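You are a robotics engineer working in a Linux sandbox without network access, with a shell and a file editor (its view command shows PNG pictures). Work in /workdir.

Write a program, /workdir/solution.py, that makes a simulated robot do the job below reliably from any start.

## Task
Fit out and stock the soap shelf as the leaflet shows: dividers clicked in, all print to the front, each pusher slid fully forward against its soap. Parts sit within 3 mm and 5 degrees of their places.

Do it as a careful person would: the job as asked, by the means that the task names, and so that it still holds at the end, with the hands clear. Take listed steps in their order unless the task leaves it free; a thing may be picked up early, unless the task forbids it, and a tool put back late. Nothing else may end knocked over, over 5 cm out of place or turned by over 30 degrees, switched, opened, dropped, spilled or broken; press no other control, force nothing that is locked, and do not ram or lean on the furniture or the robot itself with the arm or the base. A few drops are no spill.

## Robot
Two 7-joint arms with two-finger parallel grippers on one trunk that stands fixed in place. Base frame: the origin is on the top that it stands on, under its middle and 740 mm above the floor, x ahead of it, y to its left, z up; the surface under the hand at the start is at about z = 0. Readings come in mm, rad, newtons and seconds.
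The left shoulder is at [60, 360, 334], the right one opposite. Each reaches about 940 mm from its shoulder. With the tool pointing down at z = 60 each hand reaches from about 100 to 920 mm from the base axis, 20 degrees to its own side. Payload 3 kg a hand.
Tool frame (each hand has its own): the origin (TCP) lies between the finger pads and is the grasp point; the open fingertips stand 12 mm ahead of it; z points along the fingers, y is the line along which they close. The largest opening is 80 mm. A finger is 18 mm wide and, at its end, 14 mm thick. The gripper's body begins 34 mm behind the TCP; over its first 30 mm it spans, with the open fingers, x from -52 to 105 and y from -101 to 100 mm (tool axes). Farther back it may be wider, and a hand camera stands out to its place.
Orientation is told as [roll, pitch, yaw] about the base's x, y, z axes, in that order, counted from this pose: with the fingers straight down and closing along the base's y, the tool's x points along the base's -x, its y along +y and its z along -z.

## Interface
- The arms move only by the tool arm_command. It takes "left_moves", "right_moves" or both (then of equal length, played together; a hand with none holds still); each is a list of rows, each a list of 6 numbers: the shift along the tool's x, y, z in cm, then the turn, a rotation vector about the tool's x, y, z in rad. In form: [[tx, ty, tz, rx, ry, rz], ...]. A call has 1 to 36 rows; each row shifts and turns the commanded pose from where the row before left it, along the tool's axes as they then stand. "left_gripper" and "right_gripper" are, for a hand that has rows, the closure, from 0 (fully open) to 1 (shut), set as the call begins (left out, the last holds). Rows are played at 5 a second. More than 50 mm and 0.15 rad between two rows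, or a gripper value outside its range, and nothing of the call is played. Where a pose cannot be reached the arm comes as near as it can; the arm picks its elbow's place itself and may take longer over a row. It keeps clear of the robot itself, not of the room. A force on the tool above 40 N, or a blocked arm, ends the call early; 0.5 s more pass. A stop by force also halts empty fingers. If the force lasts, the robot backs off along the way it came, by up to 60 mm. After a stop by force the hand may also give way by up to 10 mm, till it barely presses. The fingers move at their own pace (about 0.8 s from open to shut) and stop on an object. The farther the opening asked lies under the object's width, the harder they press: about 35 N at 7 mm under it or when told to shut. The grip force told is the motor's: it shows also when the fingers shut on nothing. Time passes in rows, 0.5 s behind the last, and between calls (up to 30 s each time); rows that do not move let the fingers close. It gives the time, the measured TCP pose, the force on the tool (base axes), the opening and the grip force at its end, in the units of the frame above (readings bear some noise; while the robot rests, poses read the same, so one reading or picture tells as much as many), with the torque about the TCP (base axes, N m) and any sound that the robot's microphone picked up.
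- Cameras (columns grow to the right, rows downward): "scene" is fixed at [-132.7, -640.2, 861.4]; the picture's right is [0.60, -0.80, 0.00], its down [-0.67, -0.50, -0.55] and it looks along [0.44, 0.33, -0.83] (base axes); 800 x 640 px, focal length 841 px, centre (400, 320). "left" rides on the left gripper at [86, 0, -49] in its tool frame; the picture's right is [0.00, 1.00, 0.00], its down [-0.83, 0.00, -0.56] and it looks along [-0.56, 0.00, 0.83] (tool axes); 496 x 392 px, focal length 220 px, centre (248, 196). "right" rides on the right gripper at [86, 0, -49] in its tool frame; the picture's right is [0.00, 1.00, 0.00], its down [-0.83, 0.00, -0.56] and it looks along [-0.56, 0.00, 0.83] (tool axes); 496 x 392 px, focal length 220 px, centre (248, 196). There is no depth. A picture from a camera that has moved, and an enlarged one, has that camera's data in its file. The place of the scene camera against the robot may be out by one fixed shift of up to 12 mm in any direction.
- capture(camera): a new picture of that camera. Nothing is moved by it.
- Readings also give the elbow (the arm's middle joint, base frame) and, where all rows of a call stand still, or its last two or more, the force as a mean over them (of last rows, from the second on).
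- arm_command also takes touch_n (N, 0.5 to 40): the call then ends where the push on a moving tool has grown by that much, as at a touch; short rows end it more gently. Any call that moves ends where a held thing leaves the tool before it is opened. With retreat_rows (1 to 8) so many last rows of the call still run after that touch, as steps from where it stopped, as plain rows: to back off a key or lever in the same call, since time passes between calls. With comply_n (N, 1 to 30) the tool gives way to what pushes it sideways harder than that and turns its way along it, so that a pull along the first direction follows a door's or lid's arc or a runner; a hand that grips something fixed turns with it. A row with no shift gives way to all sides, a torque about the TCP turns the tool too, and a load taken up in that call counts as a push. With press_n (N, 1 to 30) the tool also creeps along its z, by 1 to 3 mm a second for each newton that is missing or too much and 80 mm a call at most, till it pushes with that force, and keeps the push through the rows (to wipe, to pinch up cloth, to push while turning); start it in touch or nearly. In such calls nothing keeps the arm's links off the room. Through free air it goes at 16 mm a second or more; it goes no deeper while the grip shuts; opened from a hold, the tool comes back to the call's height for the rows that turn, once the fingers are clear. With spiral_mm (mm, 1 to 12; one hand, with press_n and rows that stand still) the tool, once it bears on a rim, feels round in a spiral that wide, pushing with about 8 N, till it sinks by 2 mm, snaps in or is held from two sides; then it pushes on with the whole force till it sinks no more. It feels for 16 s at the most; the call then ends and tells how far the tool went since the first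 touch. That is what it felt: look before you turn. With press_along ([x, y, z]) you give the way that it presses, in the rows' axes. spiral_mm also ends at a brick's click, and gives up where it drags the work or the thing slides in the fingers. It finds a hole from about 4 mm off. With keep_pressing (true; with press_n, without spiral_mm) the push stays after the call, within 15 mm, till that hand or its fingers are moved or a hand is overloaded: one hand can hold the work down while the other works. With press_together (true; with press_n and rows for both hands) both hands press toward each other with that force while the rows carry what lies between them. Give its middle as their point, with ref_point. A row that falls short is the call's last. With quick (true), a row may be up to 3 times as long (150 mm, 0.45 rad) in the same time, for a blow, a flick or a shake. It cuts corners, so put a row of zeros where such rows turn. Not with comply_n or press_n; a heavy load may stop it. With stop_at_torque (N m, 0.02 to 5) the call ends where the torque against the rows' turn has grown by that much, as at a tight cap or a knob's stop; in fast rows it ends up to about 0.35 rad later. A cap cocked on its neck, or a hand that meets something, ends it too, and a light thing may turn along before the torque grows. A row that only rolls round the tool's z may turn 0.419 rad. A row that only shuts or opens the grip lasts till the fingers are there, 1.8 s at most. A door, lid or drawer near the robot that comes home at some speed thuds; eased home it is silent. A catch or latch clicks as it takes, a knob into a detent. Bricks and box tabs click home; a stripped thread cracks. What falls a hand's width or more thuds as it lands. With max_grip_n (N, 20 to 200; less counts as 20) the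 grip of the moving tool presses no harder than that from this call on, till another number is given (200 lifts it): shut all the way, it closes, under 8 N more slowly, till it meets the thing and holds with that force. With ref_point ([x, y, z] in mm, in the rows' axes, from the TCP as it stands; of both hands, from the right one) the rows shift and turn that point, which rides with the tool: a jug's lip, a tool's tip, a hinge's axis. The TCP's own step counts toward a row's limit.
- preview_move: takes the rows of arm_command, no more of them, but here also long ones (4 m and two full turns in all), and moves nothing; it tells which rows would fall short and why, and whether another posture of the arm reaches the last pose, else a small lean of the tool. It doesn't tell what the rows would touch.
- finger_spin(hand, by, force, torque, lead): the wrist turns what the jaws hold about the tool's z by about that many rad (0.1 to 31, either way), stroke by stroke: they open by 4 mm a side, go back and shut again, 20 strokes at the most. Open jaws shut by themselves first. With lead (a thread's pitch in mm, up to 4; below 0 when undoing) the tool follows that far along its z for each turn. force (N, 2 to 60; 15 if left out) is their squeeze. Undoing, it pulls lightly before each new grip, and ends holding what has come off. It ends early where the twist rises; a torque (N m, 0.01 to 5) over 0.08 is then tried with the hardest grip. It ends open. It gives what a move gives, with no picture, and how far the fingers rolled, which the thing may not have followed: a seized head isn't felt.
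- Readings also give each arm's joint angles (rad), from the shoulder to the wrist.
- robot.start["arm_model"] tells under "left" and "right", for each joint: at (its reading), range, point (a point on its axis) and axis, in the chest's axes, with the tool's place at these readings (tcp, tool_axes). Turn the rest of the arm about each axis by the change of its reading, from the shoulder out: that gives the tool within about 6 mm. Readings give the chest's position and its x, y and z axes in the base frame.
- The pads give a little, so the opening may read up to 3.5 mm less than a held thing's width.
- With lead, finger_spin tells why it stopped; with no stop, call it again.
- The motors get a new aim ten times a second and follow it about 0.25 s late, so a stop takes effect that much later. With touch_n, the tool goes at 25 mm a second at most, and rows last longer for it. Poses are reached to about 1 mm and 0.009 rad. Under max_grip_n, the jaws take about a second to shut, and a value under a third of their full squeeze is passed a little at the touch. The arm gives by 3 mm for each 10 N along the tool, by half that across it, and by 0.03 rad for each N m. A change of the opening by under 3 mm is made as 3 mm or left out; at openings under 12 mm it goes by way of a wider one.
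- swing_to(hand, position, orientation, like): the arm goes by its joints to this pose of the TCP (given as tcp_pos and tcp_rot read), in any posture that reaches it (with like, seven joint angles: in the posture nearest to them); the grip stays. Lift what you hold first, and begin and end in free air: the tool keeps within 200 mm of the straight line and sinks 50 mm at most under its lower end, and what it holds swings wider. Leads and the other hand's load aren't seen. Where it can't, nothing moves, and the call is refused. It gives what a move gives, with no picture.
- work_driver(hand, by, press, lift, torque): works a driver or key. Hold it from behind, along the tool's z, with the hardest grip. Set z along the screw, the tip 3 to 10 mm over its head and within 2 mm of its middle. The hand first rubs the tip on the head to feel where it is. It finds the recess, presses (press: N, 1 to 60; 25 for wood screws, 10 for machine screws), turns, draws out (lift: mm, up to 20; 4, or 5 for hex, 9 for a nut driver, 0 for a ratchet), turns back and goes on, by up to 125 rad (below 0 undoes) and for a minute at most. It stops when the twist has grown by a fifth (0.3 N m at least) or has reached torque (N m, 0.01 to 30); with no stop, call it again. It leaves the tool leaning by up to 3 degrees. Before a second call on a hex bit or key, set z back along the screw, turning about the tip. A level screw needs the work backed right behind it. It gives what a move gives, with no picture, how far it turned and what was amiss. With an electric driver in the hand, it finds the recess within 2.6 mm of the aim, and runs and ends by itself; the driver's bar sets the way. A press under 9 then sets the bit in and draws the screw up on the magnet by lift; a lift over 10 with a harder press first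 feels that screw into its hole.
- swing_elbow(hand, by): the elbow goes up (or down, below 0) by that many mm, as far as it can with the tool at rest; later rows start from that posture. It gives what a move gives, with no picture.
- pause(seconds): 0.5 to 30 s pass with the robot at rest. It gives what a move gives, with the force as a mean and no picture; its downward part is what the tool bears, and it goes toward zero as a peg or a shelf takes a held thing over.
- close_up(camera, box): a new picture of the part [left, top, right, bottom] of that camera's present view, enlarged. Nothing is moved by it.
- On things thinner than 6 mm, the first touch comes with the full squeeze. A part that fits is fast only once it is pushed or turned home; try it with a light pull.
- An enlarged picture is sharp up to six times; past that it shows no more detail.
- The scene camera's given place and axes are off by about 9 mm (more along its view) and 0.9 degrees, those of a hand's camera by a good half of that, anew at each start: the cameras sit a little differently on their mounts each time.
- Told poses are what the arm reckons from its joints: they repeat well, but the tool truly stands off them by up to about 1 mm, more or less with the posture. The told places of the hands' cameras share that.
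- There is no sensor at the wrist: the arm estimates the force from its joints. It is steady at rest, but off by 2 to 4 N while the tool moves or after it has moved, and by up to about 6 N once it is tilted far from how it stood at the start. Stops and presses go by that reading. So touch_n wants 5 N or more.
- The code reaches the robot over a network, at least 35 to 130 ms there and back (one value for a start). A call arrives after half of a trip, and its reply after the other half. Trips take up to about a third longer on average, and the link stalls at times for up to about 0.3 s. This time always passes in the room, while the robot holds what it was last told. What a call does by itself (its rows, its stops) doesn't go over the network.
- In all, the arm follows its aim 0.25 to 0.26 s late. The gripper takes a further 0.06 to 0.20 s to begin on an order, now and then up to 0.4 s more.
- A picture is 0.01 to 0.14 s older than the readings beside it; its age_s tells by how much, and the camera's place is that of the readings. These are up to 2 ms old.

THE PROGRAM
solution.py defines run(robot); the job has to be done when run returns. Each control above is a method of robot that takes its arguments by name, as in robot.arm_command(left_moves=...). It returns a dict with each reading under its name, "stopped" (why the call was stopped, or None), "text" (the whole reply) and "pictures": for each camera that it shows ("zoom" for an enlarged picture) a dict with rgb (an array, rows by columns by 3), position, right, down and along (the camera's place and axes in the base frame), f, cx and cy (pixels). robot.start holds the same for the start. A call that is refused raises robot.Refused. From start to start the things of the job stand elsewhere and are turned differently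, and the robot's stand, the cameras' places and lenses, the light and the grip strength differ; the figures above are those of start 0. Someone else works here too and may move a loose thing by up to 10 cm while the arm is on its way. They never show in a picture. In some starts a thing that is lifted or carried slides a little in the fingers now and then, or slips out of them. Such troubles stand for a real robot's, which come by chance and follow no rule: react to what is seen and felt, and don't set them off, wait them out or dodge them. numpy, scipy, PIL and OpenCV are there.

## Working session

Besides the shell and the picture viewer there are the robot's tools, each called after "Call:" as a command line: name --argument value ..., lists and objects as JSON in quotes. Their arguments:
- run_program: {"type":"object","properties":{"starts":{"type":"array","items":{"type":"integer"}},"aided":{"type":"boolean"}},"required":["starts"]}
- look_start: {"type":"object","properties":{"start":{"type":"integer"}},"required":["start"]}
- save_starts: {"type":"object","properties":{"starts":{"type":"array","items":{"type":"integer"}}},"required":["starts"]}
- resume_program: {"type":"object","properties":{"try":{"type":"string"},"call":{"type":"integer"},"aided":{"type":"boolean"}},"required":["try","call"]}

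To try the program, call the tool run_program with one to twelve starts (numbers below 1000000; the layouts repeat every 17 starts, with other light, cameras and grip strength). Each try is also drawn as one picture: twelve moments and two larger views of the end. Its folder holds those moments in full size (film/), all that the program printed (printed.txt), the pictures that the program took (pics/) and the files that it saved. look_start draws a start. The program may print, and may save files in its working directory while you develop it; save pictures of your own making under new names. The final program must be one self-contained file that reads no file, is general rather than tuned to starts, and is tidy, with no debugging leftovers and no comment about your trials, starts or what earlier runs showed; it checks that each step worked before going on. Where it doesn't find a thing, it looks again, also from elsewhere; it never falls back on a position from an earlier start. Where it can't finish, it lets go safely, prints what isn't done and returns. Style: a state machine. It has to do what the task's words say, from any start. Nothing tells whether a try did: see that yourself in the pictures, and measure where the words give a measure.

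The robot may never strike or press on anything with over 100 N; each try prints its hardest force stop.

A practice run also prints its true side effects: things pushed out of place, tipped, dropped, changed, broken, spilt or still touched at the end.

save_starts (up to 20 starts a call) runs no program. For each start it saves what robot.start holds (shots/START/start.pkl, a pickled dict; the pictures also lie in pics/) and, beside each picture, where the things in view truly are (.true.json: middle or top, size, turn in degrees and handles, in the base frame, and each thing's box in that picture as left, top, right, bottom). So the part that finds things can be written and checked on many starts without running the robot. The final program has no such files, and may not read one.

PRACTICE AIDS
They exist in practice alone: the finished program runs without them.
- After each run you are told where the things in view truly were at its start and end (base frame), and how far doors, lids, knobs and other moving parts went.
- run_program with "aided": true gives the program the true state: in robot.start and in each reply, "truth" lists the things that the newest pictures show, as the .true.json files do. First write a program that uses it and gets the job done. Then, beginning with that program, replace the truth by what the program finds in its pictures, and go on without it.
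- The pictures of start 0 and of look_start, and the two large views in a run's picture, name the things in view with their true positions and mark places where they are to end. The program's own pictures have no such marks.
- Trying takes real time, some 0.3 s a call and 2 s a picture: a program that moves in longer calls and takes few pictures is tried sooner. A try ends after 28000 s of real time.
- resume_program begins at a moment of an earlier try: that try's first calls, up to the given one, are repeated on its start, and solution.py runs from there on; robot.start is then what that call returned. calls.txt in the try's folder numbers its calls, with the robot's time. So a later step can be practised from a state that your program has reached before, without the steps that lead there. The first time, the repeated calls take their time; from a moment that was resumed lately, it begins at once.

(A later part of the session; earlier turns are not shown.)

```bash
cd /workdir; sed -n 689,760p runs/038_start5/log.txt | grep -vE "^(swing|glide|refused)" | cut -c1-220 | head -70; ls runs/038_start5 | head -20; ls runs/038_start5/pics | tail -30
```

```text
== insert  call 664 t=983 real=474
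   fit 128 shelf sup 0.88 n 404 d [-1.21 -0.26 -0.37] [-0.5 -0.9  5. ]
   TRUE ocean ticket d [ 1.4 -0.1 -1. ] tilt 0 believed 0.1 
   fit 129 held ocean ticket sup 0.88 n 237 d [0.45 0.06 0.24] [0.1 7.8 0.4]
    glide l [230.6  83.4  71.1] err [0.5 0.9 0. ] [ 1.  0. -0.] F [-0.  1. -0.] w 51.0  
   shelf hidden
   TRUE ocean ticket d [ 1.5  0.6 -1.1] tilt 0 believed 0.0 
   fit 130 held ocean ticket sup 0.00 n 0 d [0. 0. 0.] [0. 0. 0.]
   fit 131 wide ocean ticket sup 0.00 n 0 d [0. 0. 0.] [0. 0. 0.]
    glide l [230.7  83.4  66.5] err [ 0.   0.1 -0.6] [ 0. -0. -0.] F [-2. -0.  0.] w 51.0 {'touch_n': 10} 
    glide l [230.7  83.4  64.5] err [ 0.  -0.1  0.4] [ 0. -0. -0.] F [-2. -0.  0.] w 51.0 {'touch_n': 10} 
    glide l [230.7  83.4  63. ] err [-0.1 -0.2 -0.2] [ 0. -0. -0.] F [-2.  0.  1.] w 51.0 {'touch_n': 10} 
    glide l [230.6  83.2  44.5] err [-0.4 -0.3  7.1] [-2. -0. -0.] F [-2.  0.  1.] w 51.0 {'touch_n': 7} stopped in row 9 (left hand): TOUCH
   touched ocean ticket (0, 0) [-0.45 -0.58  1.1 ] 11.0
    glide l [230.2  82.9  47.5] err [ 0.1 -0.1  4.1] [0. 0. 0.] F [-1.  0. -0.] w 51.0 {'touch_n': 10} stopped in row 4 (left hand): TOUCH
   seated [-0.35 -0.68  1.1 ] stopped in row 4 (left hand): the force 
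== release  call 674 t=995 real=482
    glide l [230.3  82.6  81.6] err [ 0.1  0.1 -0.4] [0. 0. 0.] F [-2. -1. -2.] w 59.1  
    glide l [230.3  82.6 154.6] err [0.4 0.3 0.5] [2. 0. 0.] F [-1. -0. -2.] w 59.1  
   fit 132 review ocean ticket sup 0.41 n 166 d [-3.17 -0.55  1.33] [ 12.9 -33.7  -6.9]
TROUBLE the ocean ticket does not stand in its place
PRINT the ocean ticket does not stand in its place; trying again
== recover  call 678 t=1001 real=485
== next_step  call 678 t=1001 real=485
== search  call 678 t=1001 real=485
    swing l [302. 146. 246.] [ 1.74 -1.26 -1.19  2.78 -0.88  1.27 -1.05] dq 0.06  
    swing l [267. 128. 250.] [ 1.87 -1.3  -1.14  2.8  -0.91  1.36 -0.36] dq 0.08  
    swing l [215. 102. 261.] [ 2.21 -1.49 -1.08  2.81 -1.08  1.65  1.11] dq 0.11  
    swing l [226. 132. 395.] [ 1.54 -1.15 -0.36  2.77 -0.55  1.38  1.31] dq 0.08  
    swing l [269.   7. 267.] [ 0.89 -0.22  0.12  2.46  0.1   1.1  -2.18] dq 0.06  
    swing l [302.  21. 246.] [ 1.   -0.13 -0.06  2.42  0.05  1.11 -2.97] dq 0.09  
   hunt [(0.05, 0.74), (0.05, 0.8), (-0.13, 0.64), (-0.08, 0.59), (0.06, 0.75), (0.06, 0.79), (-0.09, 0.58), (-0.08, 0.6), (0.01, 0.76)]
   fit 133 hunt sup 0.79 n 749 d [-0.42  1.73  5.01] [  61.3   57.5 -103. ]
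   orient ocean ticket [ nan  nan  nan 0.13] [np.int64(0), np.int64(1), np.int64(2)]
   TRUE ocean ticket d [-0.9 -0.3  2.3] tilt 8 believed 16.3 
  found ocean ticket (array([238.1,  84.1,  10.2]), -1.3)
   fit 134 shelf sup 0.82 n 1804 d [ 0.69 -0.36 -0.54] [-0.  -0.   1.3]
   fit 135 review rose soap sup 0.82 n 517 d [ 0.29 -1.34  0.26] [ 7.4  2.9 -2.2]
   fit 136 review lemon soap sup 0.81 n 471 d [ 0.23 -0.06  1.38] [17.   2.7 -1.7]
   fit 137 review ocean soap sup 0.85 n 575 d [-0.76  0.61  0.61] [  0.  -13.7   6.7]
   fit 138 review rose soap sup 0.85 n 480 d [0.04 0.82 0.84] [ 4.   6.4 -1.3]
   fit 139 review lemon soap sup 0.76 n 540 d [-0.75 -0.14 -0.17] [-3.7 13.2 -1.7]
   fit 140 review ocean soap sup 0.88 n 536 d [0.03 0.25 0.75] [ 8.9  4.5 -3.5]
   fit 141 review front stop sup 0.76 n 317 d [-0.19  0.4  -0.57] [ 18.3   0.1 -15.9]
   fit 142 review front stop sup 0.77 n 340 d [ 0.77  0.7  -0.02] [13.1 21.2  1.8]
   fit 143 review front stop sup 0.57 n 414 d [-0.07 -1.07 -0.22] [-12.7   6.4  -5.1]
    swing l [193.  41. 222.] [ 2.59 -1.16 -1.22  2.65 -1.14  1.62 -3.36] dq 0.07  
    swing l [201.  51. 222.] [ 2.48 -1.14 -1.21  2.69 -1.11  1.55 -2.49] dq 0.07  
    swing l [209.  61. 223.] [ 2.41 -1.2  -1.2   2.71 -1.12  1.53 -1.6 ] dq 0.08  
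    swing l [216.  70. 225.] [ 2.34 -1.25 -1.19  2.74 -1.12  1.52 -0.71] dq 0.09  
    swing l [223.  79. 227.] [ 2.26 -1.3  -1.19  2.77 -1.13  1.5   0.18] dq 0.07  
    swing l [229.  88. 231.] [ 2.19 -1.35 -1.18  2.8  -1.13  1.49  1.07] dq 0.10  
   hunt [(0.22, 0.86), (0.22, 0.85), (0.21, 0.86), (0.22, 0.87), (0.22, 0.87), (0.21, 0.86), (-0.03, 0.39), (-0.05, 0.34), (0.22, 0.87), (0.21, 0.85)]
   fit 144 hunt sup 0.87 n 734 d [ 0.76 -0.26 -0.66] [ 8.4 66.8 13.7]
   orient ocean ticket [nan nan  0. nan] [np.int64(0), np.int64(1), np.int64(3)]
   TRUE ocean ticket d [-0.1  0.  -1. ] tilt 8 believed 8.4 
  found ocean ticket (array([234.4,  83. ,  12.7]), 0.1)
== next_step  call 711 t=1051 real=515
== choose  call 711 t=1051 real=515
  plan ocean ticket [234.  83.] ocean ticket cost 1.8 [('right', 'Z/Y o13 l-10 a0', 0, 113), ('right', 'Z/Y o13 l-10 a0', 0, 113)]
== approach  call 711 t=1051 real=515
    swing l [427. 668. 371.] [ 0.75 -0.8  -1.16  2.17 -0.73  1.42  0.4 ] dq 0.06  
    swing r [ 537. -214.  324.] [ 1.27 -0.32 -0.86  2.35 -0.61  0.94  1.05] dq 0.08  
   fit 145 resting ocean ticket sup 0.91 n 156 d [-1.06  0.37  0.6 ] [-3.5 11.2 -8.4]
   orient ocean ticket [ 1. nan nan] [0]
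== grasp  call 718 t=1065 real=520
    glide r [226.7  83.5  71.3] err [0.1 1.3 0.4] [6. 5. 1.] F [ 2. -3. -0.] w 67.8  
   fit 146 resting ocean ticket sup 0.99 n 153 d [ 0.62 -0.63  0.59] [ 5.5 -9.1  2. ]
    glide r [227.1  82.6  63. ] err [-0.2 -0.2  0.3] [-0.  3. -2.] F [ 2. -2.  1.] w 67.8  
    glide r [227.1  82.7  45. ] err [ 0.3 -0.1 -0.3] [-0.  3. -2.] F [ 2. -1. -0.] w 67.8 {'touch_n': 7} 
calls.txt
end_truth.pkl
f001_rack.pkl
f002_resting_divider.pkl
f003_held_divider.pkl
f004_shelf.pkl
f005_held_divider.pkl
f006_shelf.pkl
f007_held_divider.pkl
f008_rack.pkl
f009_resting_divider.pkl
f010_held_divider.pkl
f011_shelf.pkl
f012_held_divider.pkl
f013_shelf.pkl
f014_held_divider.pkl
f015_rack.pkl
f016_resting_divider.pkl
f017_held_divider.pkl
f018_shelf.pkl
831_zoom.json
831_zoom.png
838_zoom.json
838_zoom.png
845_zoom.json
845_zoom.png
852_zoom.json
852_zoom.png
862_zoom.json
862_zoom.png
871_left.json
871_left.png
874_left.json
874_left.png
879_left.json
879_left.png
882_left.json
882_left.png
884_zoom.json
884_zoom.png
887_zoom.json
887_zoom.png
890_zoom.json
890_zoom.png
897_zoom.json
897_zoom.png
903_scene.json
903_scene.png
904_scene.json
904_scene.png
```

```bash
cd /workdir; sed -n 797,900p runs/038_start5/log.txt | grep -vE "^(swing|glide|refused)" | cut -c1-220 | head -100; cat dev/hooks.py
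```

```text
   closed 51.3 [ 0.6 -1.4 -0.6] [ 0.19 -0.15 -0.16  0.    0.01 -0.  ]
    glide r [ 249.8 -229.    66.7] err [-0.2 -0.4 -0.2] [0. 0. 0.] F [ 0. -0. -1.] w 51.3  
    glide r [ 249.8 -229.   157.7] err [ 0.1 -0.6  0.2] [0. 0. 0.] F [ 1.  0. -1.] w 51.3  
== hold  call 756 t=1124 real=559
   TRUE rose ticket d [ 1.2 -0.4 -0.4] tilt 0 believed 0.1 
   fit 155 held rose ticket sup 0.90 n 222 d [0.18 0.27 0.55] [-3.6  3.3  3.1]
== carry  call 757 t=1124 real=560
    swing r [251. 144. 194.] [ 1.66  0.11 -0.42  2.42  1.11  0.33 -0.35] dq 0.06  
    swing r [232. 215. 156.] [ 1.68  0.4  -0.38  2.07 -0.05  0.65 -1.76] dq 0.08  
== insert  call 767 t=1137 real=568
   fit 156 shelf sup 0.86 n 366 d [-2.34  0.45 -0.41] [ 0.  -0.7 -0.2]
   TRUE rose ticket d [ 0.9 -0.5 -1.2] tilt 0 believed 0.2 
   fit 157 held rose ticket sup 0.99 n 207 d [0.26 0.09 0.23] [0.3 2.7 1.9]
    glide r [229.8 215.5  64. ] err [0.3 0.6 0.5] [ 3. -3.  5.] F [ 1. -2. -0.] w 51.3  
   shelf hidden
   TRUE rose ticket d [ 0.7 -0.4 -1.6] tilt 1 believed 0.3 
   fit 158 held rose ticket sup 0.73 n 109 d [-0.37  0.03 -0.12] [-0.6 -1.3 -0.6]
   fit 159 wide rose ticket sup 0.87 n 109 d [-6.44  0.1  -5.89] [ -1.1 -99.2  -2.1]
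   SLID
    glide r [236.8 215.3  64.7] err [-0.3  0.2  0. ] [-2. -1.  5.] F [ 2. -0. -2.] w 51.3 {'touch_n': 10} 
    glide r [236.8 215.3  62.7] err [ 0.3 -0.5  0.1] [ 5.  4. -4.] F [ 2. -1. -1.] w 51.3 {'touch_n': 10} 
    glide r [236.8 215.3  61.2] err [ 0.1 -0.2  0.1] [-4. -1.  4.] F [ 2. -1. -1.] w 51.3 {'touch_n': 10} 
    glide r [236.9 215.1  50.7] err [-0.5  0.5  4.3] [0. 0. 0.] F [ 1. -0. -1.] w 51.3 {'touch_n': 7} stopped in row 6 (right hand): TOUCH
   touched rose ticket (0, 0) [-0.36  0.06  6.32] 11.0
    glide r [236.4 215.6  48. ] err [ 0.5 -0.1  7. ] [0. 0. 0.] F [ 1. -0. -0.] w 51.3 {'touch_n': 13, 'comply_n': 1} stopped in row 9 (right hand): TOUCH
   complied [ 0.14 -0.03  6.32]
    glide r [236.9 215.5  64.7] err [ 0.3  0.3 -0.7] [0. 0. 0.] F [ 1. -2. -1.] w 51.3  
   TRUE rose ticket d [ 6.7 -0.1  4.2] tilt 5 believed 0.3 OFF
   fit 160 held rose ticket sup 0.00 n 0 d [0. 0. 0.] [0. 0. 0.]
   fit 161 wide rose ticket sup 0.00 n 0 d [0. 0. 0.] [0. 0. 0.]
    glide r [236.8 216.9  64.7] err [-0.3 -0.1  0.3] [-4. -1.  4.] F [ 1. -2. -2.] w 51.3 {'touch_n': 10} 
    glide r [236.8 216.9  62.7] err [-0.2 -0.3  0.3] [ 7. -2. -6.] F [ 0. -2. -0.] w 51.3 {'touch_n': 10} 
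    glide r [236.8 216.9  61.2] err [-0.4  0.4 -0.4] [-1.  4.  3.] F [ 1. -1.  0.] w 51.3 {'touch_n': 10} 
    glide r [236.4 217.3  50.7] err [1.  0.5 4.1] [0. 0. 0.] F [ 1. -0.  1.] w 51.3 {'touch_n': 7} stopped in row 7 (right hand): TOUCH
   touched rose ticket (0, 1.6) [0.45 2.39 6.15] 11.0
    glide r [237.4 217.8  47.8] err [0.1 0.4 6.9] [-5.  5. -0.] F [ 1. -1.  2.] w 51.3 {'touch_n': 13, 'comply_n': 1} stopped in row 9 (right hand): TOUCH
   complied [0.36 2.61 6.07]
    glide r [237.5 218.2  64.6] err [-0.2  0.3  0.4] [0. 0. 0.] F [ 2. -1. -1.] w 51.3  
   TRUE rose ticket d [6.7 0.2 4.2] tilt 6 believed 0.6 OFF
   fit 162 held rose ticket sup 0.00 n 0 d [0. 0. 0.] [0. 0. 0.]
   fit 163 wide rose ticket sup 0.00 n 0 d [0. 0. 0.] [0. 0. 0.]
    glide r [236.8 213.7  64.7] err [-0.4 -0.3 -0.4] [1. 2. 3.] F [ 2. -1. -2.] w 51.3 {'touch_n': 10} 
    glide r [236.8 213.7  62.7] err [0.5 0.3 0.4] [1. 2. 3.] F [ 1. -1. -1.] w 51.3 {'touch_n': 10} 
    glide r [236.8 213.7  61.2] err [ 0.1 -0.1 -0.5] [-6. -3. -7.] F [ 1. -1. -1.] w 51.3 {'touch_n': 10} 
    glide r [236.9 213.6  50.7] err [ 0.1 -0.1  4.3] [0. 0. 0.] F [ 1. -2. -0.] w 51.3 {'touch_n': 7} stopped in row 6 (right hand): TOUCH
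   touched rose ticket (0, -1.6) [ 0.32 -2.05  6.31] 11.0
    glide r [237.  213.5  48. ] err [-0.1  0.4  7. ] [0. 0. 0.] F [ 1. -2.  1.] w 51.3 {'touch_n': 13, 'comply_n': 1} stopped in row 7 (right hand): TOUCH
   complied [ 0.22 -1.65  6.31]
    glide r [236.9 213.9  64.7] err [ 0.2 -0.5 -0.3] [0. 0. 0.] F [ 1. -1. -2.] w 51.3  
   TRUE rose ticket d [5.7 0.4 3.8] tilt 5 believed 0.4 OFF
   fit 164 held rose ticket sup 0.00 n 0 d [0. 0. 0.] [0. 0. 0.]
   fit 165 wide rose ticket sup 0.00 n 0 d [0. 0. 0.] [0. 0. 0.]
    glide r [238.4 215.3  64.7] err [ 0.1  0.9 -0.3] [1. 2. 3.] F [ 1. -2. -1.] w 51.3 {'touch_n': 10} 
    glide r [238.4 215.3  62.7] err [ 0.2 -0.6  0.5] [ 5. -3. -5.] F [ 1. -1. -1.] w 51.3 {'touch_n': 10} 
    glide r [238.4 215.3  61.2] err [-0.6  0.2  0.1] [-6. -3.  2.] F [ 2. -1.  0.] w 51.3 {'touch_n': 10} 
    glide r [237.8 215.5  50.7] err [-0.5  0.1  4.1] [0. 0. 0.] F [ 2. -1.  0.] w 51.3 {'touch_n': 7} stopped in row 5 (right hand): TOUCH
   touched rose ticket (1.6, 0) [0.61 0.01 6.11] 11.0
    glide r [237.3 215.6  47.8] err [-0.7 -1.5  6.8] [ 0.  3. -0.] F [2. 0. 2.] w 51.3 {'touch_n': 13, 'comply_n': 1} 
   complied [-0.19 -1.5   5.92]
    glide r [236.6 214.1  50.7] err [ 0.  -0.2  4. ] [-1.  2. -0.] F [ 2. -2.  2.] w 51.3 {'touch_n': 10} stopped in row 4 (right hand): TOUCH
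   seated [-0.26 -1.73  6.03] stopped in row 4 (right hand): the force
== release  call 799 t=1179 real=597
    glide r [236.6 214.1  84.6] err [ 0.2 -0.3  0.5] [0. 0. 0.] F [ 1. -2. -1.] w 59.4  
    glide r [236.6 214.1 157.6] err [-0.4  0.2 -0.3] [0. 0. 2.] F [ 0. -1.  0.] w 59.4  
   fit 166 review rose ticket sup 0.37 n 166 d [ 3.03  2.2  -0.68] [-22.2  11.3  10.5]
TROUBLE the rose ticket does not stand in its place
PRINT the rose ticket does not stand in its place; trying again
== recover  call 803 t=1185 real=599
== next_step  call 803 t=1185 real=599
== search  call 803 t=1185 real=599
    swing l [167. 149. 246.] [ 2.38 -1.57 -1.    2.91 -1.06  1.95 -3.31] dq 0.07  
    swing l [206. 179. 286.] [ 1.94 -1.25 -0.74  2.87 -0.79  1.73 -2.52] dq 0.05  
    swing l [300. 278. 246.] [ 1.28 -1.54 -1.14  2.89 -0.89  1.59 -1.34] dq 0.06  
   hunt [(0.37, 0.9), (0.37, 0.83), (0.38, 0.87), (0.37, 0.92), (0.37, 0.87), (0.38, 0.89), (0.37, 0.93), (0.37, 0.83), (0.04, 0.68)]
   fit 167 hunt sup 0.92 n 562 d [-0.27  1.13  2.34] [ 35.5 -31.7  24.7]
   orient rose ticket [1.    nan  nan 0.01] [0]
   TRUE rose ticket d [-0.3  0.1 -0.6] tilt 79 believed 77.5 
  found rose ticket (array([232.6, 216.1,  25.3]), -14.4)
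   fit 168 shelf sup 0.82 n 1665 d [ 2.25 -0.28 -0.33] [0.  0.  5.2]
   fit 169 review rose soap sup 0.86 n 555 d [-0.88 -2.27  0.33] [-15.1  17.7   8.4]
   fit 170 review lemon soap sup 0.83 n 579 d [0.32 0.39 1.3 ] [ 1.7 -3.5 -6. ]
   fit 171 review ocean soap sup 0.85 n 499 d [0.44 0.09 0.93] [ -9.4 -33.2   2.8]
   fit 172 review rose soap sup 0.85 n 465 d [-0.32  0.56  1.05] [-2.6  4.   8.2]
   fit 173 review lemon soap sup 0.81 n 606 d [-0.2  -0.55  0.69] [-13.4   3.2  -1.5]
   fit 174 review ocean soap sup 0.77 n 412 d [-0.61 -0.06  0.6 ] [-6.3  5.6  1.5]
   fit 175 review front stop sup 0.82 n 400 d [-0.81  0.04 -0.62] [-12.6  24.6  -8.7]
   fit 176 review front stop sup 0.76 n 386 d [0.32 0.43 0.48] [-14.5  17.9  19.4]
   fit 177 review front stop sup 0.80 n 349 d [-2.16  0.05 -0.45] [  1.5 -17.9   9.5]
   fit 178 review ocean ticket sup 0.82 n 718 d [-3.03  0.58 -0.25] [ -8.8 -23.1   0.5]
    swing l [292. 254. 225.] [ 1.36 -1.58 -1.23  2.92 -0.99  1.57 -1.24] dq 0.08  
   hunt [(0.47, 0.71), (0.47, 0.68), (0.47, 0.72), (0.47, 0.72), (0.47, 0.66), (0.46, 0.62), (0.47, 0.71), (0.47, 0.69), (0.47, 0.69), (-0.05, 0.39)]
   fit 179 hunt sup 0.72 n 588 d [-0.95  0.2   0.51] [ -4.3 -45.6  12.9]
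   orient rose ticket [1.    nan  nan 0.16] [0]
   TRUE rose ticket d [ 0.7  0.2 -0.5] tilt 79 believed 79.9 
  found rose ticket (array([232.1, 216.2,  26.8]), -28.6)
== next_step  call 837 t=1238 real=624
== choose  call 837 t=1238 real=624
STUCK no grip serves for the rose ticket
PRINT no grip serves for the rose ticket
== give_up  call 837 t=1238 real=639


import pickle as _pk, time as _time, os as _os
from PIL import Image as _Image, ImageDraw as _Draw
np.set_printoptions(precision=2, suppress=True, linewidth=200)
class _Dev:
    n = 0; t = 0.0; truth = None; live = False; calls = 0; opts = {}; quiet = False
    def start(s, robot):
        s.live = True; s.t0 = _time.time(); s.robot = robot
        s.truth = robot.start.get('truth')
        _pk.dump(robot.start, open('start.pkl', 'wb'))
    def log(s, *a):
        if not s.live:
            if not s.quiet: print(*a)
            return
        with open('log.txt', 'a') as f: print(*a, file=f)
    def reply(s, arm, r):
        s.t = r['time_s']; s.calls += 1
        keep = [l for l in r['text'].split('\n') if not l.startswith(('left_', 'right_', 'time_s', 'chest', 'left joints', 'right joints')) and l.strip()]
        s.text = ' | '.join(keep)
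    def glide(s, arm, target, stopped, options):
        e = arm.pose[:3, 3] - target[:3, 3]; r = Rotation.from_matrix(arm.pose[:3, :3] @ target[:3, :3].T).as_rotvec() * 1e3
        s.log('    glide', arm.side[0], target[:3, 3].round(1), 'err', e.round(1), r.round(), 'F', arm.force.round(), 'w', arm.width, options or '', s.text.replace('the force on the tool changed by as much as was asked', 'TOUCH').split('; the commanded')[0][:200])
    def swing(s, arm, q, pose, stopped):
        dq = abs(arm.q - q).max()
        if dq > 0.05 or stopped or len(s.text) > 150: s.log('    swing', arm.side[0], pose[:3, 3].round(), q, 'dq %.2f' % dq, stopped or '', s.text[:250])
    def refused(s, arm, space, why, q):
        c, r = arm.chain.balls(q[None], space.on_tool); d = cdist(c[0], space.other_centres) - space.other_radii - r[:, None]
        s.log('refused', str(why)[:24], arm.side[0], arm.q, q, 'other', arm.other.q, 'room %.0f' % space.room(q[None])[0], 'gap %.0f' % d.min(), [int(k) for k in np.unravel_index(d.argmin(), d.shape)])
    def verdict(s, job):
        try: s.robot.capture(camera='scene')
        except Exception: pass
        r = s.robot.capture(camera='scene'); T = r.get('truth')
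        if not T: return
        _pk.dump(T, open('end_truth.pkl', 'wb')); out = []; shelf = job.scene.shelf.pose
        for step in job.steps:
            for pl in step:
                if pl.shape is PUSHER: continue
                kind = {DIVIDER: 'divider', STOP: 'front stop', SIGN: 'sign', BOX: '%s soap box' % pl.flavour, TICKET: '%s soap ticket' % pl.flavour}[pl.shape]
                seat = pl.seat.copy()
                if pl.shape is BOX: seat[0, 3] = -56 if 'first' in pl.name else -24
                want = apply(shelf @ seat, pl.shape.middle); c = [t for t in T if kind in t['name'] and 'centre' in t]
                t = min(c, key=lambda t: np.linalg.norm(t['centre'] - want)) if c else None
                if t is None or np.linalg.norm(t['centre'] - want) > 25: out.append(pl.name + ' ?'); continue
                d = t['centre'] - want; yaw = (t['yaw'] + 90 - np.degrees(yaw_of(shelf)) + 180) % 360 - 180
                if pl.shape in (DIVIDER, STOP): yaw = (yaw + 90) % 180 - 90
                if np.linalg.norm(d) > 2.4 or t['tilt'] > 3 or abs(yaw) > 3: out.append('%s %s tilt %s yaw %.0f' % (pl.name, d.round(1), t['tilt'], yaw))
        s.log('VERDICT', out)
    def state(s, job, state):
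        s.log('== %s  call %d t=%.0f real=%.0f' % (state.__name__, s.count, s.t, _time.time() - getattr(s, 't0', 0)))
        if s.live and state.__name__ not in ('survey', 'calibrate', 'take_stock'): _snapshot(job, state)
    def found(s, thing, pose):
        if pose is not None and thing.shape in (DIVIDER, STOP, SIGN, BOX, TICKET) and thing.seat is not None: s.held(thing)
        s.log('  found', thing.name, None if pose is None else (pose[:3, 3].round(1), round(float(np.degrees(yaw_of(pose))), 1)))
    def pack(s, v):
        return dict(rgb=v.rgb, tool=v.tool, f=v.f, centre=v.centre, hands=v.hands, mount=v.camera.mount, table=v.camera.table)
    def fit(s, name, fit, save=True):
        s.n += 1
        s.log('   fit %03d' % s.n, name, 'sup %.2f n %d' % (fit.support, fit.visible), 'd', fit.change[:3], (fit.change[3:] * 1e3).round(1))
        if s.live and save:
            shape = [k for k, v in globals().items() if v is fit.shape]
            _pk.dump(dict(views=[s.pack(v) for v in fit.views], shape=shape[0] if shape else None, guess=fit.guess, pose=fit.pose, spread=fit.spread, blocks=fit.blocks, pivot=fit.pivot,
                          points=fit.shape.points, ways=fit.shape.ways, own=fit.shape.placed(np.eye(4))), open('f%03d_%s.pkl' % (s.n, name.replace(' ', '_')), 'wb'))
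    def true_of(s, part):
        kind = {DIVIDER: 'divider', STOP: 'front stop', SIGN: 'sign', BOX: '%s soap box' % part.flavour, TICKET: '%s soap ticket' % part.flavour}[part.shape]
        c = [t for t in s.truth or [] if kind in t['name'] and 'centre' in t]
        return min(c, key=lambda t: np.linalg.norm(t['centre'] - part.middle())) if c else None
    def held(s, part):
        t = s.true_of(part)
        if t:
            d = (t['centre'] - part.middle()) @ part.pose[:3, :3]
            s.log('   TRUE', part.name, 'd', d.round(1), 'tilt', t['tilt'], 'believed %.1f' % np.degrees(np.arccos(min(1, part.pose[2, 2]))), 'OFF' if np.linalg.norm(d) > 2.5 else '')
    def offset(s, job): return np.eye(4)
    def look(s, name, job, arm, part, pose):
        if s.opts.get('looks'):
            s.fit(name, Fit([arm.look(apply(pose, part.shape.corners))], part.shape, pose, (2, 2, 1, .02, .02, .02), job.scene.near(pose, part), pivot=(inverse(pose) @ arm.pose)[:3, 3]))
    def views(s, name, views):
        if s.live: _pk.dump(dict(views=[s.pack(v) for v in views]), open('v_%s.pkl' % name, 'wb'))
    def scene(s, job):
        s.views('survey', job.views)
        if s.live: _pk.dump([(t.name, t.pose) for t in job.scene.things()], open('scene.pkl', 'wb'))
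DEV = _Dev()

class _Counting:
    def __init__(s, robot): s._r = robot; s.start = robot.start; s.Refused = robot.Refused
    def __getattr__(s, name):
        f = getattr(s._r, name)
        def call(*a, **k):
            DEV.count += 1
            r = f(*a, **k)
            if 'truth' in r and r['truth']: DEV.truth = r['truth']
            return r
        return call
DEV.count = 0
def _named():
    return {id(v): k for k, v in globals().items() if isinstance(v, (type, Shape)) and not k.startswith('_') and getattr(v, '__module__', '').split('.')[0] not in ('scipy', 'builtins')}
def _snapshot(job, state):
    names = _named()
    class P(_pk.Pickler):
        def persistent_id(s, o):
            if isinstance(o, _Counting): return 'ROBOT'
            if isinstance(o, View): return 'NONE'
            return names.get(id(o))
    with open('s%04d_%s.pkl' % (DEV.count, state.__name__), 'wb') as f: P(f).dump((job, state.__name__, DEV.count, DEV.n))
def _restore(path, robot):
    class U(_pk.Unpickler):
        def persistent_load(s, k): return robot if k == 'ROBOT' else None if k == 'NONE' else globals()[k]
    job, name, DEV.count, DEV.n = U(open(path, 'rb')).load()
    return job, name
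def run(robot):
    DEV.start(robot); robot = _Counting(robot)
    if 'resume' in DEV.opts:
        job, name = _restore(DEV.opts['resume'], robot)
        for k, v in DEV.opts.get('set', {}).items(): setattr(job, k, v)
        if 'script' in DEV.opts: return DEV.opts['script'](job)
        job.run(getattr(job, DEV.opts.get('state', name)))
    else:
        job = Job(robot)
        if 'script' in DEV.opts:
            state = job.survey
            while state != job.next_step: state = state()
            return DEV.opts['script'](job)
        job.run(job.survey)
    DEV.verdict(job)
_print = print
def print(*a, **k):
    if DEV.live and 'file' not in k:
        DEV.log('PRINT', *a)
        if not str(a[0]).endswith('trying again'): _print(*a)
    else: _print(*a, **k)
```

```bash
cd /workdir; for f in runs/0[23]*/log.txt; do grep -B3 -H "SLID" $f | grep -vE "^--" | cut -d/ -f2- | sed 's/\/log.txt//' | cut -c1-150; done | grep -v "SLID" | head -90
```

```text
024_start1-   TRUE ocean soap d [-0.  -1.2  0.5] tilt 0 believed 0.0 
024_start1-   fit 065 held ocean soap sup 0.63 n 151 d [-0.12  0.13  0.37] [-9.3  3.1  0.5]
024_start1-   fit 066 wide ocean soap sup 0.84 n 151 d [-0.06  0.93  0.08] [-22.4   4.8   1.6]
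024_start1-   TRUE lemon ticket d [-3.9  1.2 -0.2] tilt 9 believed 2.7 OFF
024_start1-   fit 155 held lemon ticket sup 0.39 n 226 d [-2.34 -0.06 -1.92] [-2.4  8.3  1.7]
024_start1-   fit 156 wide lemon ticket sup 0.88 n 226 d [ 2.11  0.09 -0.18] [ -3.6 196.4   0. ]
024_start2-   TRUE lemon ticket d [-5.3 -0.4  0.1] tilt 14 believed 1.4 OFF
024_start2-   fit 158 held lemon ticket sup 0.40 n 226 d [-0.54  0.06 -0.16] [ 3.3 -0.7 -1.9]
024_start2-   fit 159 wide lemon ticket sup 0.91 n 226 d [ 2.11 -0.07  0.22] [  1.6 270.7  -4.4]
030_start13-   TRUE divider d [-1.3  0.4 -0.2] tilt 0 believed 0.2 
030_start13-   fit 016 held divider sup 0.55 n 136 d [-1.49 -0.09  0.66] [-1.5  3.2 -3.5]
030_start13-   fit 017 wide divider sup 0.78 n 136 d [-0.46  0.16  2.4 ] [-2.6 42.9 -8.3]
030_start13-   TRUE divider d [-0.3  0.8 -2.5] tilt 2 believed 0.3 OFF
030_start13-   fit 019 held divider sup 0.63 n 141 d [0.93 0.04 0.2 ] [-1.7  1.4  9.5]
030_start13-   fit 020 wide divider sup 0.86 n 141 d [ 1.43 -0.06  0.15] [-4.1  0.4 -0.8]
030_start3-   TRUE front stop d [-0.8  0.2 -6.6] tilt 2 believed 0.4 OFF
030_start3-   fit 037 held front stop sup 0.71 n 178 d [ 0.36 -1.07 -1.81] [ 0.8 -0.6 -2.8]
030_start3-   fit 038 wide front stop sup 0.91 n 178 d [ 0.17 -0.68 -5.02] [ 9.9 -2.1  1.9]
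030_start3-   TRUE sign d [ 0.4 -1.8  0.4] tilt 0 believed 0.1 
030_start3-   fit 153 held sign sup 0.71 n 157 d [0.2  0.   0.79] [1.  0.8 4.1]
030_start3-   fit 154 wide sign sup 0.99 n 157 d [ 0.24 -0.    8.41] [-37.4   0.9   6.1]
030_start3-   TRUE sign d [ 0.5  7.7 -6.1] tilt 7 believed 0.6 OFF
030_start3-   fit 166 held sign sup 0.70 n 119 d [ 0.07 -0.    0.21] [ 1.2  0.5 -4.4]
030_start3-   fit 167 wide sign sup 0.95 n 119 d [ 0.05  0.06 -1.5 ] [143.    0.7   1.9]
030_start4-   TRUE divider d [-11.6  -0.1   0.1] tilt 0 believed 0.2 OFF
030_start4-   fit 025 held divider sup 0.48 n 247 d [-2.14 -0.07  1.07] [-10.9  -1.1  -7. ]
030_start4-   fit 026 wide divider sup 0.76 n 247 d [-12.18  -0.3    1.44] [-7.3 -8.3 -8.7]
030_start6-   TRUE ocean soap d [-0.   2.1 -7.4] tilt 1 believed 0.3 OFF
030_start6-   fit 111 held ocean soap sup 0.43 n 187 d [-0.3   1.55 -1.88] [ 3.8  1.5 -2.9]
030_start6-   fit 112 wide ocean soap sup 0.90 n 187 d [-0.    1.22 -6.39] [15.   5.5  2.7]
030_start6-   TRUE rose ticket d [-1.7 -0.3 -6.4] tilt 1 believed 0.1 OFF
030_start6-   fit 133 held rose ticket sup 0.63 n 229 d [-0.15 -0.22  2.16] [ 3.7  1.9 -0.6]
030_start6-   fit 134 wide rose ticket sup 0.92 n 229 d [-1.65 -0.23 -4.53] [  4.2 -32.8  -3.5]
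030_start6-   TRUE ocean ticket d [-0.3 -0.  -1.2] tilt 90 believed 90.0 
030_start6-   fit 189 held ocean ticket sup 0.55 n 210 d [ 1.07 -0.06  0.18] [-0.5 -9.3  2.9]
030_start6-   fit 190 wide ocean ticket sup 0.88 n 210 d [ 1.53 -0.05 -0.24] [  0.2 -18.6   1.6]
030_start6-   TRUE ocean ticket d [-0.6  0.5 -0.2] tilt 90 believed 90.0 
030_start6-   fit 222 held ocean ticket sup 0.54 n 212 d [ 0.99 -0.06  0.23] [ 0.4 -7.2  2.3]
030_start6-   fit 223 wide ocean ticket sup 0.86 n 212 d [ 1.41 -0.05 -0.02] [  0.3 -17.5   1.4]
030_start6-   TRUE ocean ticket d [ 1.1 -0.1 -0.1] tilt 2 believed 0.2 
030_start6-   fit 241 held ocean ticket sup 0.63 n 232 d [-0.21 -0.28 -0.61] [-2.  11.3  2.8]
030_start6-   fit 242 wide ocean ticket sup 0.95 n 232 d [ 1.14 -0.3  -0.29] [-2.4 46.4  7.5]
030_start6-   TRUE ocean ticket d [-0.1  0.5 -1.2] tilt 90 believed 90.0 
030_start6-   fit 305 held ocean ticket sup 0.52 n 212 d [ 1.13 -0.13  0.46] [-1.4 -8.7  1.4]
030_start6-   fit 306 wide ocean ticket sup 0.83 n 212 d [ 1.73 -0.04  0.  ] [  0.2 -23.4   1.8]
038_start4-   TRUE ocean ticket d [ 0.9 -0.2 -1.8] tilt 0 believed 0.3 
038_start4-   fit 137 held ocean ticket sup 0.83 n 222 d [-0.35  0.16 -0.05] [-1.7 -4.4  3.9]
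038_start4-   fit 138 wide ocean ticket sup 0.94 n 222 d [-0.39  0.19 -0.06] [-2.1 -5.1  4.6]
038_start5-   TRUE rose ticket d [ 0.7 -0.4 -1.6] tilt 1 believed 0.3 
038_start5-   fit 158 held rose ticket sup 0.73 n 109 d [-0.37  0.03 -0.12] [-0.6 -1.3 -0.6]
038_start5-   fit 159 wide rose ticket sup 0.87 n 109 d [-6.44  0.1  -5.89] [ -1.1 -99.2  -2.1]
038_start6-   TRUE divider d [-13.1  -0.2  -0.3] tilt 0 believed 0.5 OFF
038_start6-   fit 024 held divider sup 0.48 n 177 d [-1.86  0.24  0.69] [-1.8  3.6 -2.2]
038_start6-   fit 025 wide divider sup 0.86 n 177 d [-12.71   0.07   4.1 ] [-6.4 28.  -0.4]
038_start6-   TRUE rose soap d [ 0.3 -1.6 -4.9] tilt 1 believed 0.2 OFF
038_start6-   fit 109 held rose soap sup 0.66 n 187 d [ 0.14 -0.7  -2.48] [-5.1  2.  -1.6]
038_start6-   fit 110 wide rose soap sup 0.96 n 187 d [-0.01 -0.6  -4.21] [-18.6   1.2   3.9]
038_start6-   TRUE rose ticket d [ 0.7  0.  -5.4] tilt 3 believed 0.0 OFF
038_start6-   fit 147 held rose ticket sup 0.74 n 232 d [ 0.58  0.01 -2.15] [ 1.7  9.2 -1.7]
038_start6-   fit 148 wide rose ticket sup 0.99 n 232 d [ 0.74  0.03 -3.23] [  2.  -36.2  -1.8]
038_start7-   TRUE rose ticket d [-0.6  0.1  1.8] tilt 108 believed 110.5 
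038_start7-   fit 115 held rose ticket sup 0.74 n 232 d [-0.99  0.1   0.15] [ 5.2 -7.6 -2. ]
038_start7-   fit 116 wide rose ticket sup 0.95 n 232 d [-0.07  0.09  0.06] [  6.9 -61.   -7.8]
038_start7-   TRUE ocean ticket d [ 0.3  0.4 -2.3] tilt 108 believed 108.8 
038_start7-   fit 134 held ocean ticket sup 0.72 n 237 d [-0.16  0.06 -0.49] [ 5.6 -0.2 -5.5]
038_start7-   fit 135 wide ocean ticket sup 0.88 n 237 d [-0.2   0.28 -0.55] [-2.  -0.6  0.1]
038_start7-   TRUE ocean ticket d [ 0.4  0.2 -1.8] tilt 108 believed 108.9 
038_start7-   fit 136 held ocean ticket sup 0.70 n 205 d [-0.63  0.11 -0.81] [ 6.6 -3.  -4.5]
038_start7-   fit 137 wide ocean ticket sup 0.88 n 205 d [0.09 0.05 0.07] [-2.1  2.9  1.7]
```

```bash
cd /workdir; cat src/65_plans.py; cat dev/show.py
```

```text
# ------------------------------------------------------------------- the leaflet and the grips

class Place:
    """Where the leaflet wants a part: its seat in the shelf, and the height at which it enters."""

    def __init__(self, name, shape, x, y, z, rim, flavour=None):
        self.name, self.shape, self.flavour = name, shape, flavour
        self.seat, self.rim, self.part = frame(x, y, z), rim, None

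    def takes(self, part):
        return (part.shape, part.flavour) == (self.shape, self.flavour)

    def fill(self, part, shelf):
        self.part, part.seat, part.host = part, self.seat, shelf

    def filled(self):
        return self.part is not None and self.part.seat is self.seat


def leaflet_steps():
    """The places in the leaflet's order. Within one list the order is free."""
    def boxes(x, which):
        return [Place(f'{which} {f} soap', BOX, x, y, RUNNER_Z, 64, f) for f, y in LANE_Y.items()]

    def tickets(*flavours):
        return [Place(f'{f} ticket', TICKET, TICKET_X, LANE_Y[f], SEAT_Z, STRIP_Z, f)
                for f in flavours]

    return [[Place('divider', DIVIDER, 0, y, SEAT_Z, RAIL_Z) for y in DIVIDER_Y],
            [Place('front stop', STOP, STOP_X, y, SEAT_Z, RAIL_Z) for y in LANE_Y.values()],
            boxes(LANE_FRONT + 20, 'first'), boxes(LANE_FRONT + 76, 'second'),
            [Place(f'{f} pusher', PUSHER, LANE_FRONT + 64, y, RUNNER_Z, None, f)
             for f, y in LANE_Y.items()],
            tickets('rose', 'ocean'), tickets('lemon'),
            [Place('sign', SIGN, SIGN_X, 0, SEAT_Z, RAIL_Z)]]


class Grip:
    """One way of holding a part: the tool's pose in the part's frame, and the openings it needs.

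    Grips of one kind differ only by a shift. A pinch takes a plate that lies flat by its edges.
    """

    def __init__(self, tool, width, overlap, kind, cost, pinch, gentle):
        self.tool, self.width, self.overlap = tool, width, overlap
        self.kind, self.cost, self.pinch, self.force = kind, cost, pinch, 20 if gentle else 200
        self.wide, self.loose = (width + 14, width + 9) if width < 10 else (width + 16, width + 7)

    def at(self, seat):
        """This grip as it has turned out, with the part at that seat in the hand."""
        grip = copy.copy(self)
        grip.tool, grip.kind = inverse(seat), ('as it is', *self.kind)
        return grip

    def squared(self, seat):
        """A part's seat in the hand after the fingers have squared it up between them."""
        return nudge(step_of(seat @ self.tool) * (1, 0, 1, 0, 1, 0)) @ inverse(self.tool)


def block_grips(shape, block, up, across):
    """Grips that come onto one face of a block and close along one of its axes."""
    limits = np.reshape(block, (3, 2))
    face = np.eye(4)
    face[:3, :3] = np.column_stack([np.cross(up, across), across, -up])
    length, width, depth = np.diff(limits)[:, 0] @ abs(face[:3, :3])
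    face[:3, 3] = limits.mean(1) + up * depth / 2
    pinch, edgewise = depth < 10, shape is not BOX and width > 10
    if pinch:
        overlaps = {13: 0.5, 8: 0.7, 5: 1, 2.6: 2}
    else:
        overlaps = {TICKET: {13: 0, 9: 1, 5: 2, 4: 2.5}, BOX: {24: 0, 17: 1}}.get(shape, {21: 0, 15: 0.8, 10: 1.8})
    leans = (5, 10, 17, 26) if shape is TICKET and not pinch else (12, 24, 36)
    if length < 10:
        asides = (6,) * (shape is TICKET)
    else:
        asides = (25, 50) if length > 100 else (length / 2 - 7 if pinch else length / 4,)
    leans, asides = ((0, *values, *np.negative(values)) for values in (leans, asides))
    for overlap, lean, aside in itertools.product(overlaps, leans, asides):
        tip = overlap - pinch * 9 * abs(np.sin(np.radians(lean)))
        if tip > 0.5:
            tool = behind(face @ frame(aside, 0, tip, pitch=np.radians(lean)), 12)
            cost = (overlaps[overlap] + abs(lean) / (5 if overlap < 3 else 18)
                    + abs(aside) / min(15, 2 * length) + 2 * (width > 55) + 1.5 * (edgewise != (shape is TICKET)))
            grip = Grip(tool, round(width), overlap, (*up, *across, lean), cost, pinch, edgewise)
            grip.label = '%s/%s o%g l%d a%d' % (*('zyx.XYZ'[int(v @ (1, 2, 3)) + 3] for v in (up, across)), overlap, lean, aside)  # dev
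            yield grip


@functools.cache
def grips(shape):
    """All the ways in which a part may be held, the best liked first."""
    blocks = [(-72, 72, -1.5, 1.5, 2, 52)] if shape is DIVIDER else shape.blocks
    axes = [*np.eye(3), *-np.eye(3)]
    every = [grip for block, up, across in itertools.product(blocks, axes, axes)
             if up @ across == 0 and np.subtract(block[1::2], block[0::2]) @ abs(across) < 60
             for grip in block_grips(shape, block, up, across)]
    if len(shape.blocks) > 1 or shape is BOX:
        every = [g for g in every if gap(shape, [np.eye(4)], [(hand_shape(g.width + 5), g.tool)]) > 2]
    return sorted(every, key=lambda grip: grip.cost)


@functools.cache
def hands_agree(giving, taking):
    """Whether one hand can take a part from the other, and that one then draw back."""
    if giving.tool[:3, 2] @ taking.tool[:3, 2] > 0.55:
        return False
    giver, taker = hand_shape(giving.loose), hand_shape(taking.wide)
    return (gap(taker, [behind(taking.tool, back) for back in (0, 15, 35)], [(giver, giving.tool)]) > 4
            and gap(giver, [behind(giving.tool, back) for back in (15, 35)], [(taker, taking.tool)]) > 4)


def hand_room(things, tool, opening, heights):
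    """The least gap between the hand, at some heights over a tool pose, and the table and things."""
    hand, poses = hand_shape(opening), [above(tool, height) for height in heights]
    near = [(t.shape, t.pose) for t in things
            if Solids(t.shape.placed(t.pose)).distance(tool[:3, 3] + 50 * Z) < 170]
    return min(hand.foot(poses[0]), gap(hand, poses, near) if near else np.inf)


def crowding(things, tool):
    """A cost for a hand so near the base of an arm that the robot may not let it go there."""
    bases = [(t.shape, t.pose) for t in things if t.shape is ARM_BASE]
    return 8 * ramp(gap(hand_shape(0), [tool], bases), 42, 20)


Leg = collections.namedtuple('Leg', 'cost arm grip opening short lift')
HAND_OVER_COST, PASSES = 6.0, (1, 2, 3)


class Planner:
    """The ways of bringing a part to its place: in one hand, or passed from hand to hand.

    A leg is one hand's work at one end, 'take' or 'give'. Where the fingers have no room beside a
    seated ticket, they give it so many mm short of its seat.
    """

    def __init__(self, arms, busy, things, part, goal, rim, barred):
        self.arms, self.busy, self.things, self.part, self.barred = arms, busy, things, part, barred
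        self.poses = {'take': part.pose, 'give': goal}
        lies_on = part.host.shape.height if part.stands() and part.host else part.shape.foot(part.pose)
        self.rims = {'take': lies_on, 'give': rim}
        self.fits, self.efforts, self.best_legs = {}, {}, {}

    def fit(self, end, grip):
        """Cost, opening and shortfall with which the hand has room at one end; None if it has none."""
        tool = self.poses[end] @ grip.tool
        if tool[2, 2] > -0.62:
            return None
        if end == 'take':
            for penalty, opening in ((0, grip.wide), (1.5, grip.loose)):
                room = hand_room(self.things, tool, opening, (2.5 * grip.pinch, 12, 25, 50, 75))
                if room > 1.8:
                    return penalty + 3 * ramp(room, 8, 2), opening, 0
        elif hand_room(self.things, tool, grip.loose, (7 * (self.part.shape is TICKET), 30, 60)) > 0.8:
            short = next(s for s in range(8) if hand_room(self.things, tool, grip.loose, (s,)) > 0.8)
            return short / 3, grip.loose, short
        return None

    def leg(self, end, arm, grip):
        if (end, arm, grip.kind) in self.barred:
            return None
        if (end, grip) not in self.fits:
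            self.fits[end, grip] = self.fit(end, grip)
        if self.fits[end, grip] is None:
            return None
        cost, opening, short = self.fits[end, grip]
        key, pose, shape = (end, arm, grip.kind, grip.overlap), self.poses[end], self.part.shape
        if key not in self.efforts:
            space = Space(arm, self.things, arm.balls(grip.wide, shape, inverse(grip.tool)),
                          arm.other.rest_for(pose))
            self.efforts[key] = space.lift(pose @ grip.tool, shape.foot(pose), self.rims[end])
        effort, lift = self.efforts[key]
        if lift is None:
            return None
        return Leg(cost + effort + crowding(self.things, pose @ grip.tool), arm, grip, opening, short, lift)

    def direct(self):
        """The cost and the legs of the best way in one hand."""
        best = np.inf, []
        for grip, arm in itertools.product(grips(self.part.shape), self.arms):
            cost, legs = grip.cost + 0.4 * (arm is not self.busy), []
            for end in ('take', 'give'):
                tilted = (self.poses['give'] @ grip.tool)[2, 2] > -0.62
                leg = None if tilted or cost + 1 > best[0] else self.leg(end, arm, grip)
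                cost, legs = cost + (leg.cost if leg else np.inf), legs + [leg]
            if cost < best[0]:
                best = cost, legs
        return best

    def legs(self, end, arm):
        """The best legs of an arm at one end."""
        if (end, arm) not in self.best_legs:
            found = self.best_legs[end, arm] = []
            for grip in grips(self.part.shape):
                if len(found) >= 30 and grip.cost > found[0][0] + 1:
                    break
                leg = self.leg(end, arm, grip)
                if leg:
                    bisect.insort(found, (grip.cost + leg.cost, leg), key=lambda entry: entry[0])
        return self.best_legs[end, arm][:40]

    def onward(self, arm, grip, passes):
        """The cost and the legs of the best way from a hold to the place with so many hand-overs."""
        def agrees(taking):
            return ('pass', grip.kind, taking.kind) not in self.barred and hands_agree(grip, taking)

        if not self.legs('give', arm.other if passes % 2 else arm):
            return np.inf, []
        if passes == 1:
            return next(((HAND_OVER_COST + cost, [leg]) for cost, leg in self.legs('give', arm.other)
                         if agrees(leg.grip)), (np.inf, []))
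        for firm in (g for g in grips(self.part.shape) if g.kind[-1] == 0 and g.overlap > 7 and agrees(g)):
            cost, legs = self.onward(arm.other, firm, passes - 1)
            if legs:
                return HAND_OVER_COST + firm.cost + cost, [Leg(0, arm.other, firm, firm.wide, 0, 0), *legs]
        return np.inf, []

    def relayed(self):
        """The cost and the legs of the best way with hand-overs."""
        takes = sorted((entry for arm in self.arms for entry in self.legs('take', arm)),
                       key=lambda entry: entry[0])
        best = np.inf, []
        for passes, (cost, leg) in itertools.product(PASSES, takes):
            if cost + HAND_OVER_COST * passes + 1 < best[0]:
                more, legs = self.onward(leg.arm, leg.grip, passes)
                if cost + more < best[0]:
                    best = cost + more, [leg] + legs
        return best


def viewpoint(target, distance, yaw, lean):
    """The tool pose from which the camera has a point in the clear part of its view."""
    pose = frame(yaw=yaw, pitch=np.radians(lean)) @ FINGERS_DOWN
    pose[:3, 3] = target - pose[:3, :3] @ ((86, 0, -49) + distance * np.array([-0.34, 0, 0.94]))
    return pose


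def meetings(giver, tools, things):
    """Poses of a held part at which the other hand can come to one of these tool poses on it.

    Each is given as the giver's posture and pose and that tool pose, the most comfortable first.
    """
    random, taker, own = np.random.default_rng(0), giver.other, inverse(giver.load.seat)
    solids, found = Solids(blocks_of(things)), []
    things = things + [unseen(0, 740, -700, 700, 80)]
    for _ in range(400):
        tool = tools[random.integers(len(tools))]
        half = np.arccos(np.clip(own[:3, 2] @ tool[:3, 2], -1, 1)) / 2
        facing = turn(X, np.array([-half, half]) * giver.outward) @ -Z
        rot = Rotation.align_vectors(facing, [own[:3, 2], tool[:3, 2]] + random.normal(0, 0.05, (2, 3)))[0]
        pose = frame(*random.uniform((280, -200, 200), (480, 200, 350)),
                     *random.uniform(-1, 1, 3) * (0.9, 0.6, 0.7))
        pose = pose @ nudge(np.r_[0, 0, 0, rot.as_rotvec()]) @ frame(*-giver.load.shape.middle)
        giver_space = Space(giver, things, giver.balls(), taker.rest_for(pose))
        postures, costs = giver_space.postures(path_from(pose @ own, 90, behind)[::-1])
        if len(costs):
            q = postures[costs.argmin()]
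            taker_space = Space(taker, things, taker.balls(), q)
            more = taker_space.postures(path_from(pose @ tool, 110, behind))[1].min(initial=np.inf)
            over_things = ramp(solids.distance(pose[:3, 3] * (1, 1, 0)), 120, 0)
            if np.isfinite(more):
                found.append((costs.min() + more + 2 * over_things + pose[2, 3] / 150, q, pose @ own, tool))
        if len(found) == 12:
            break
    DEV.log('   meetings', _, [round(float(f[0]), 1) for f in found])  # dev
    return [entry[1:] for entry in sorted(found, key=lambda entry: entry[0])]
from off import *
run=sys.argv[1]; cols=int(sys.argv[2]); w=int(sys.argv[3]); ims=[]
for a in sys.argv[4:]:
    k,_,j=a.partition(':'); ds=[load(run,int(x)) for x in k.split('+')]; d=ds[0]
    for i,v in enumerate(d['views']):
        if j=='' or str(i) in j: ims.append(draw(v,[(e['saved'],e['pose']) for e in ds],2 if w>500 else 1,d['blocks'] if len(ds)==1 else (),os.path.basename(d['file'])))
mont(ims,'/workdir/v/a.png',cols,w)
```

```bash
cd /workdir/dev; python3 show.py 038_start5 3 500 157 158 159 132 166 179:0
```

```text
(no output)
```

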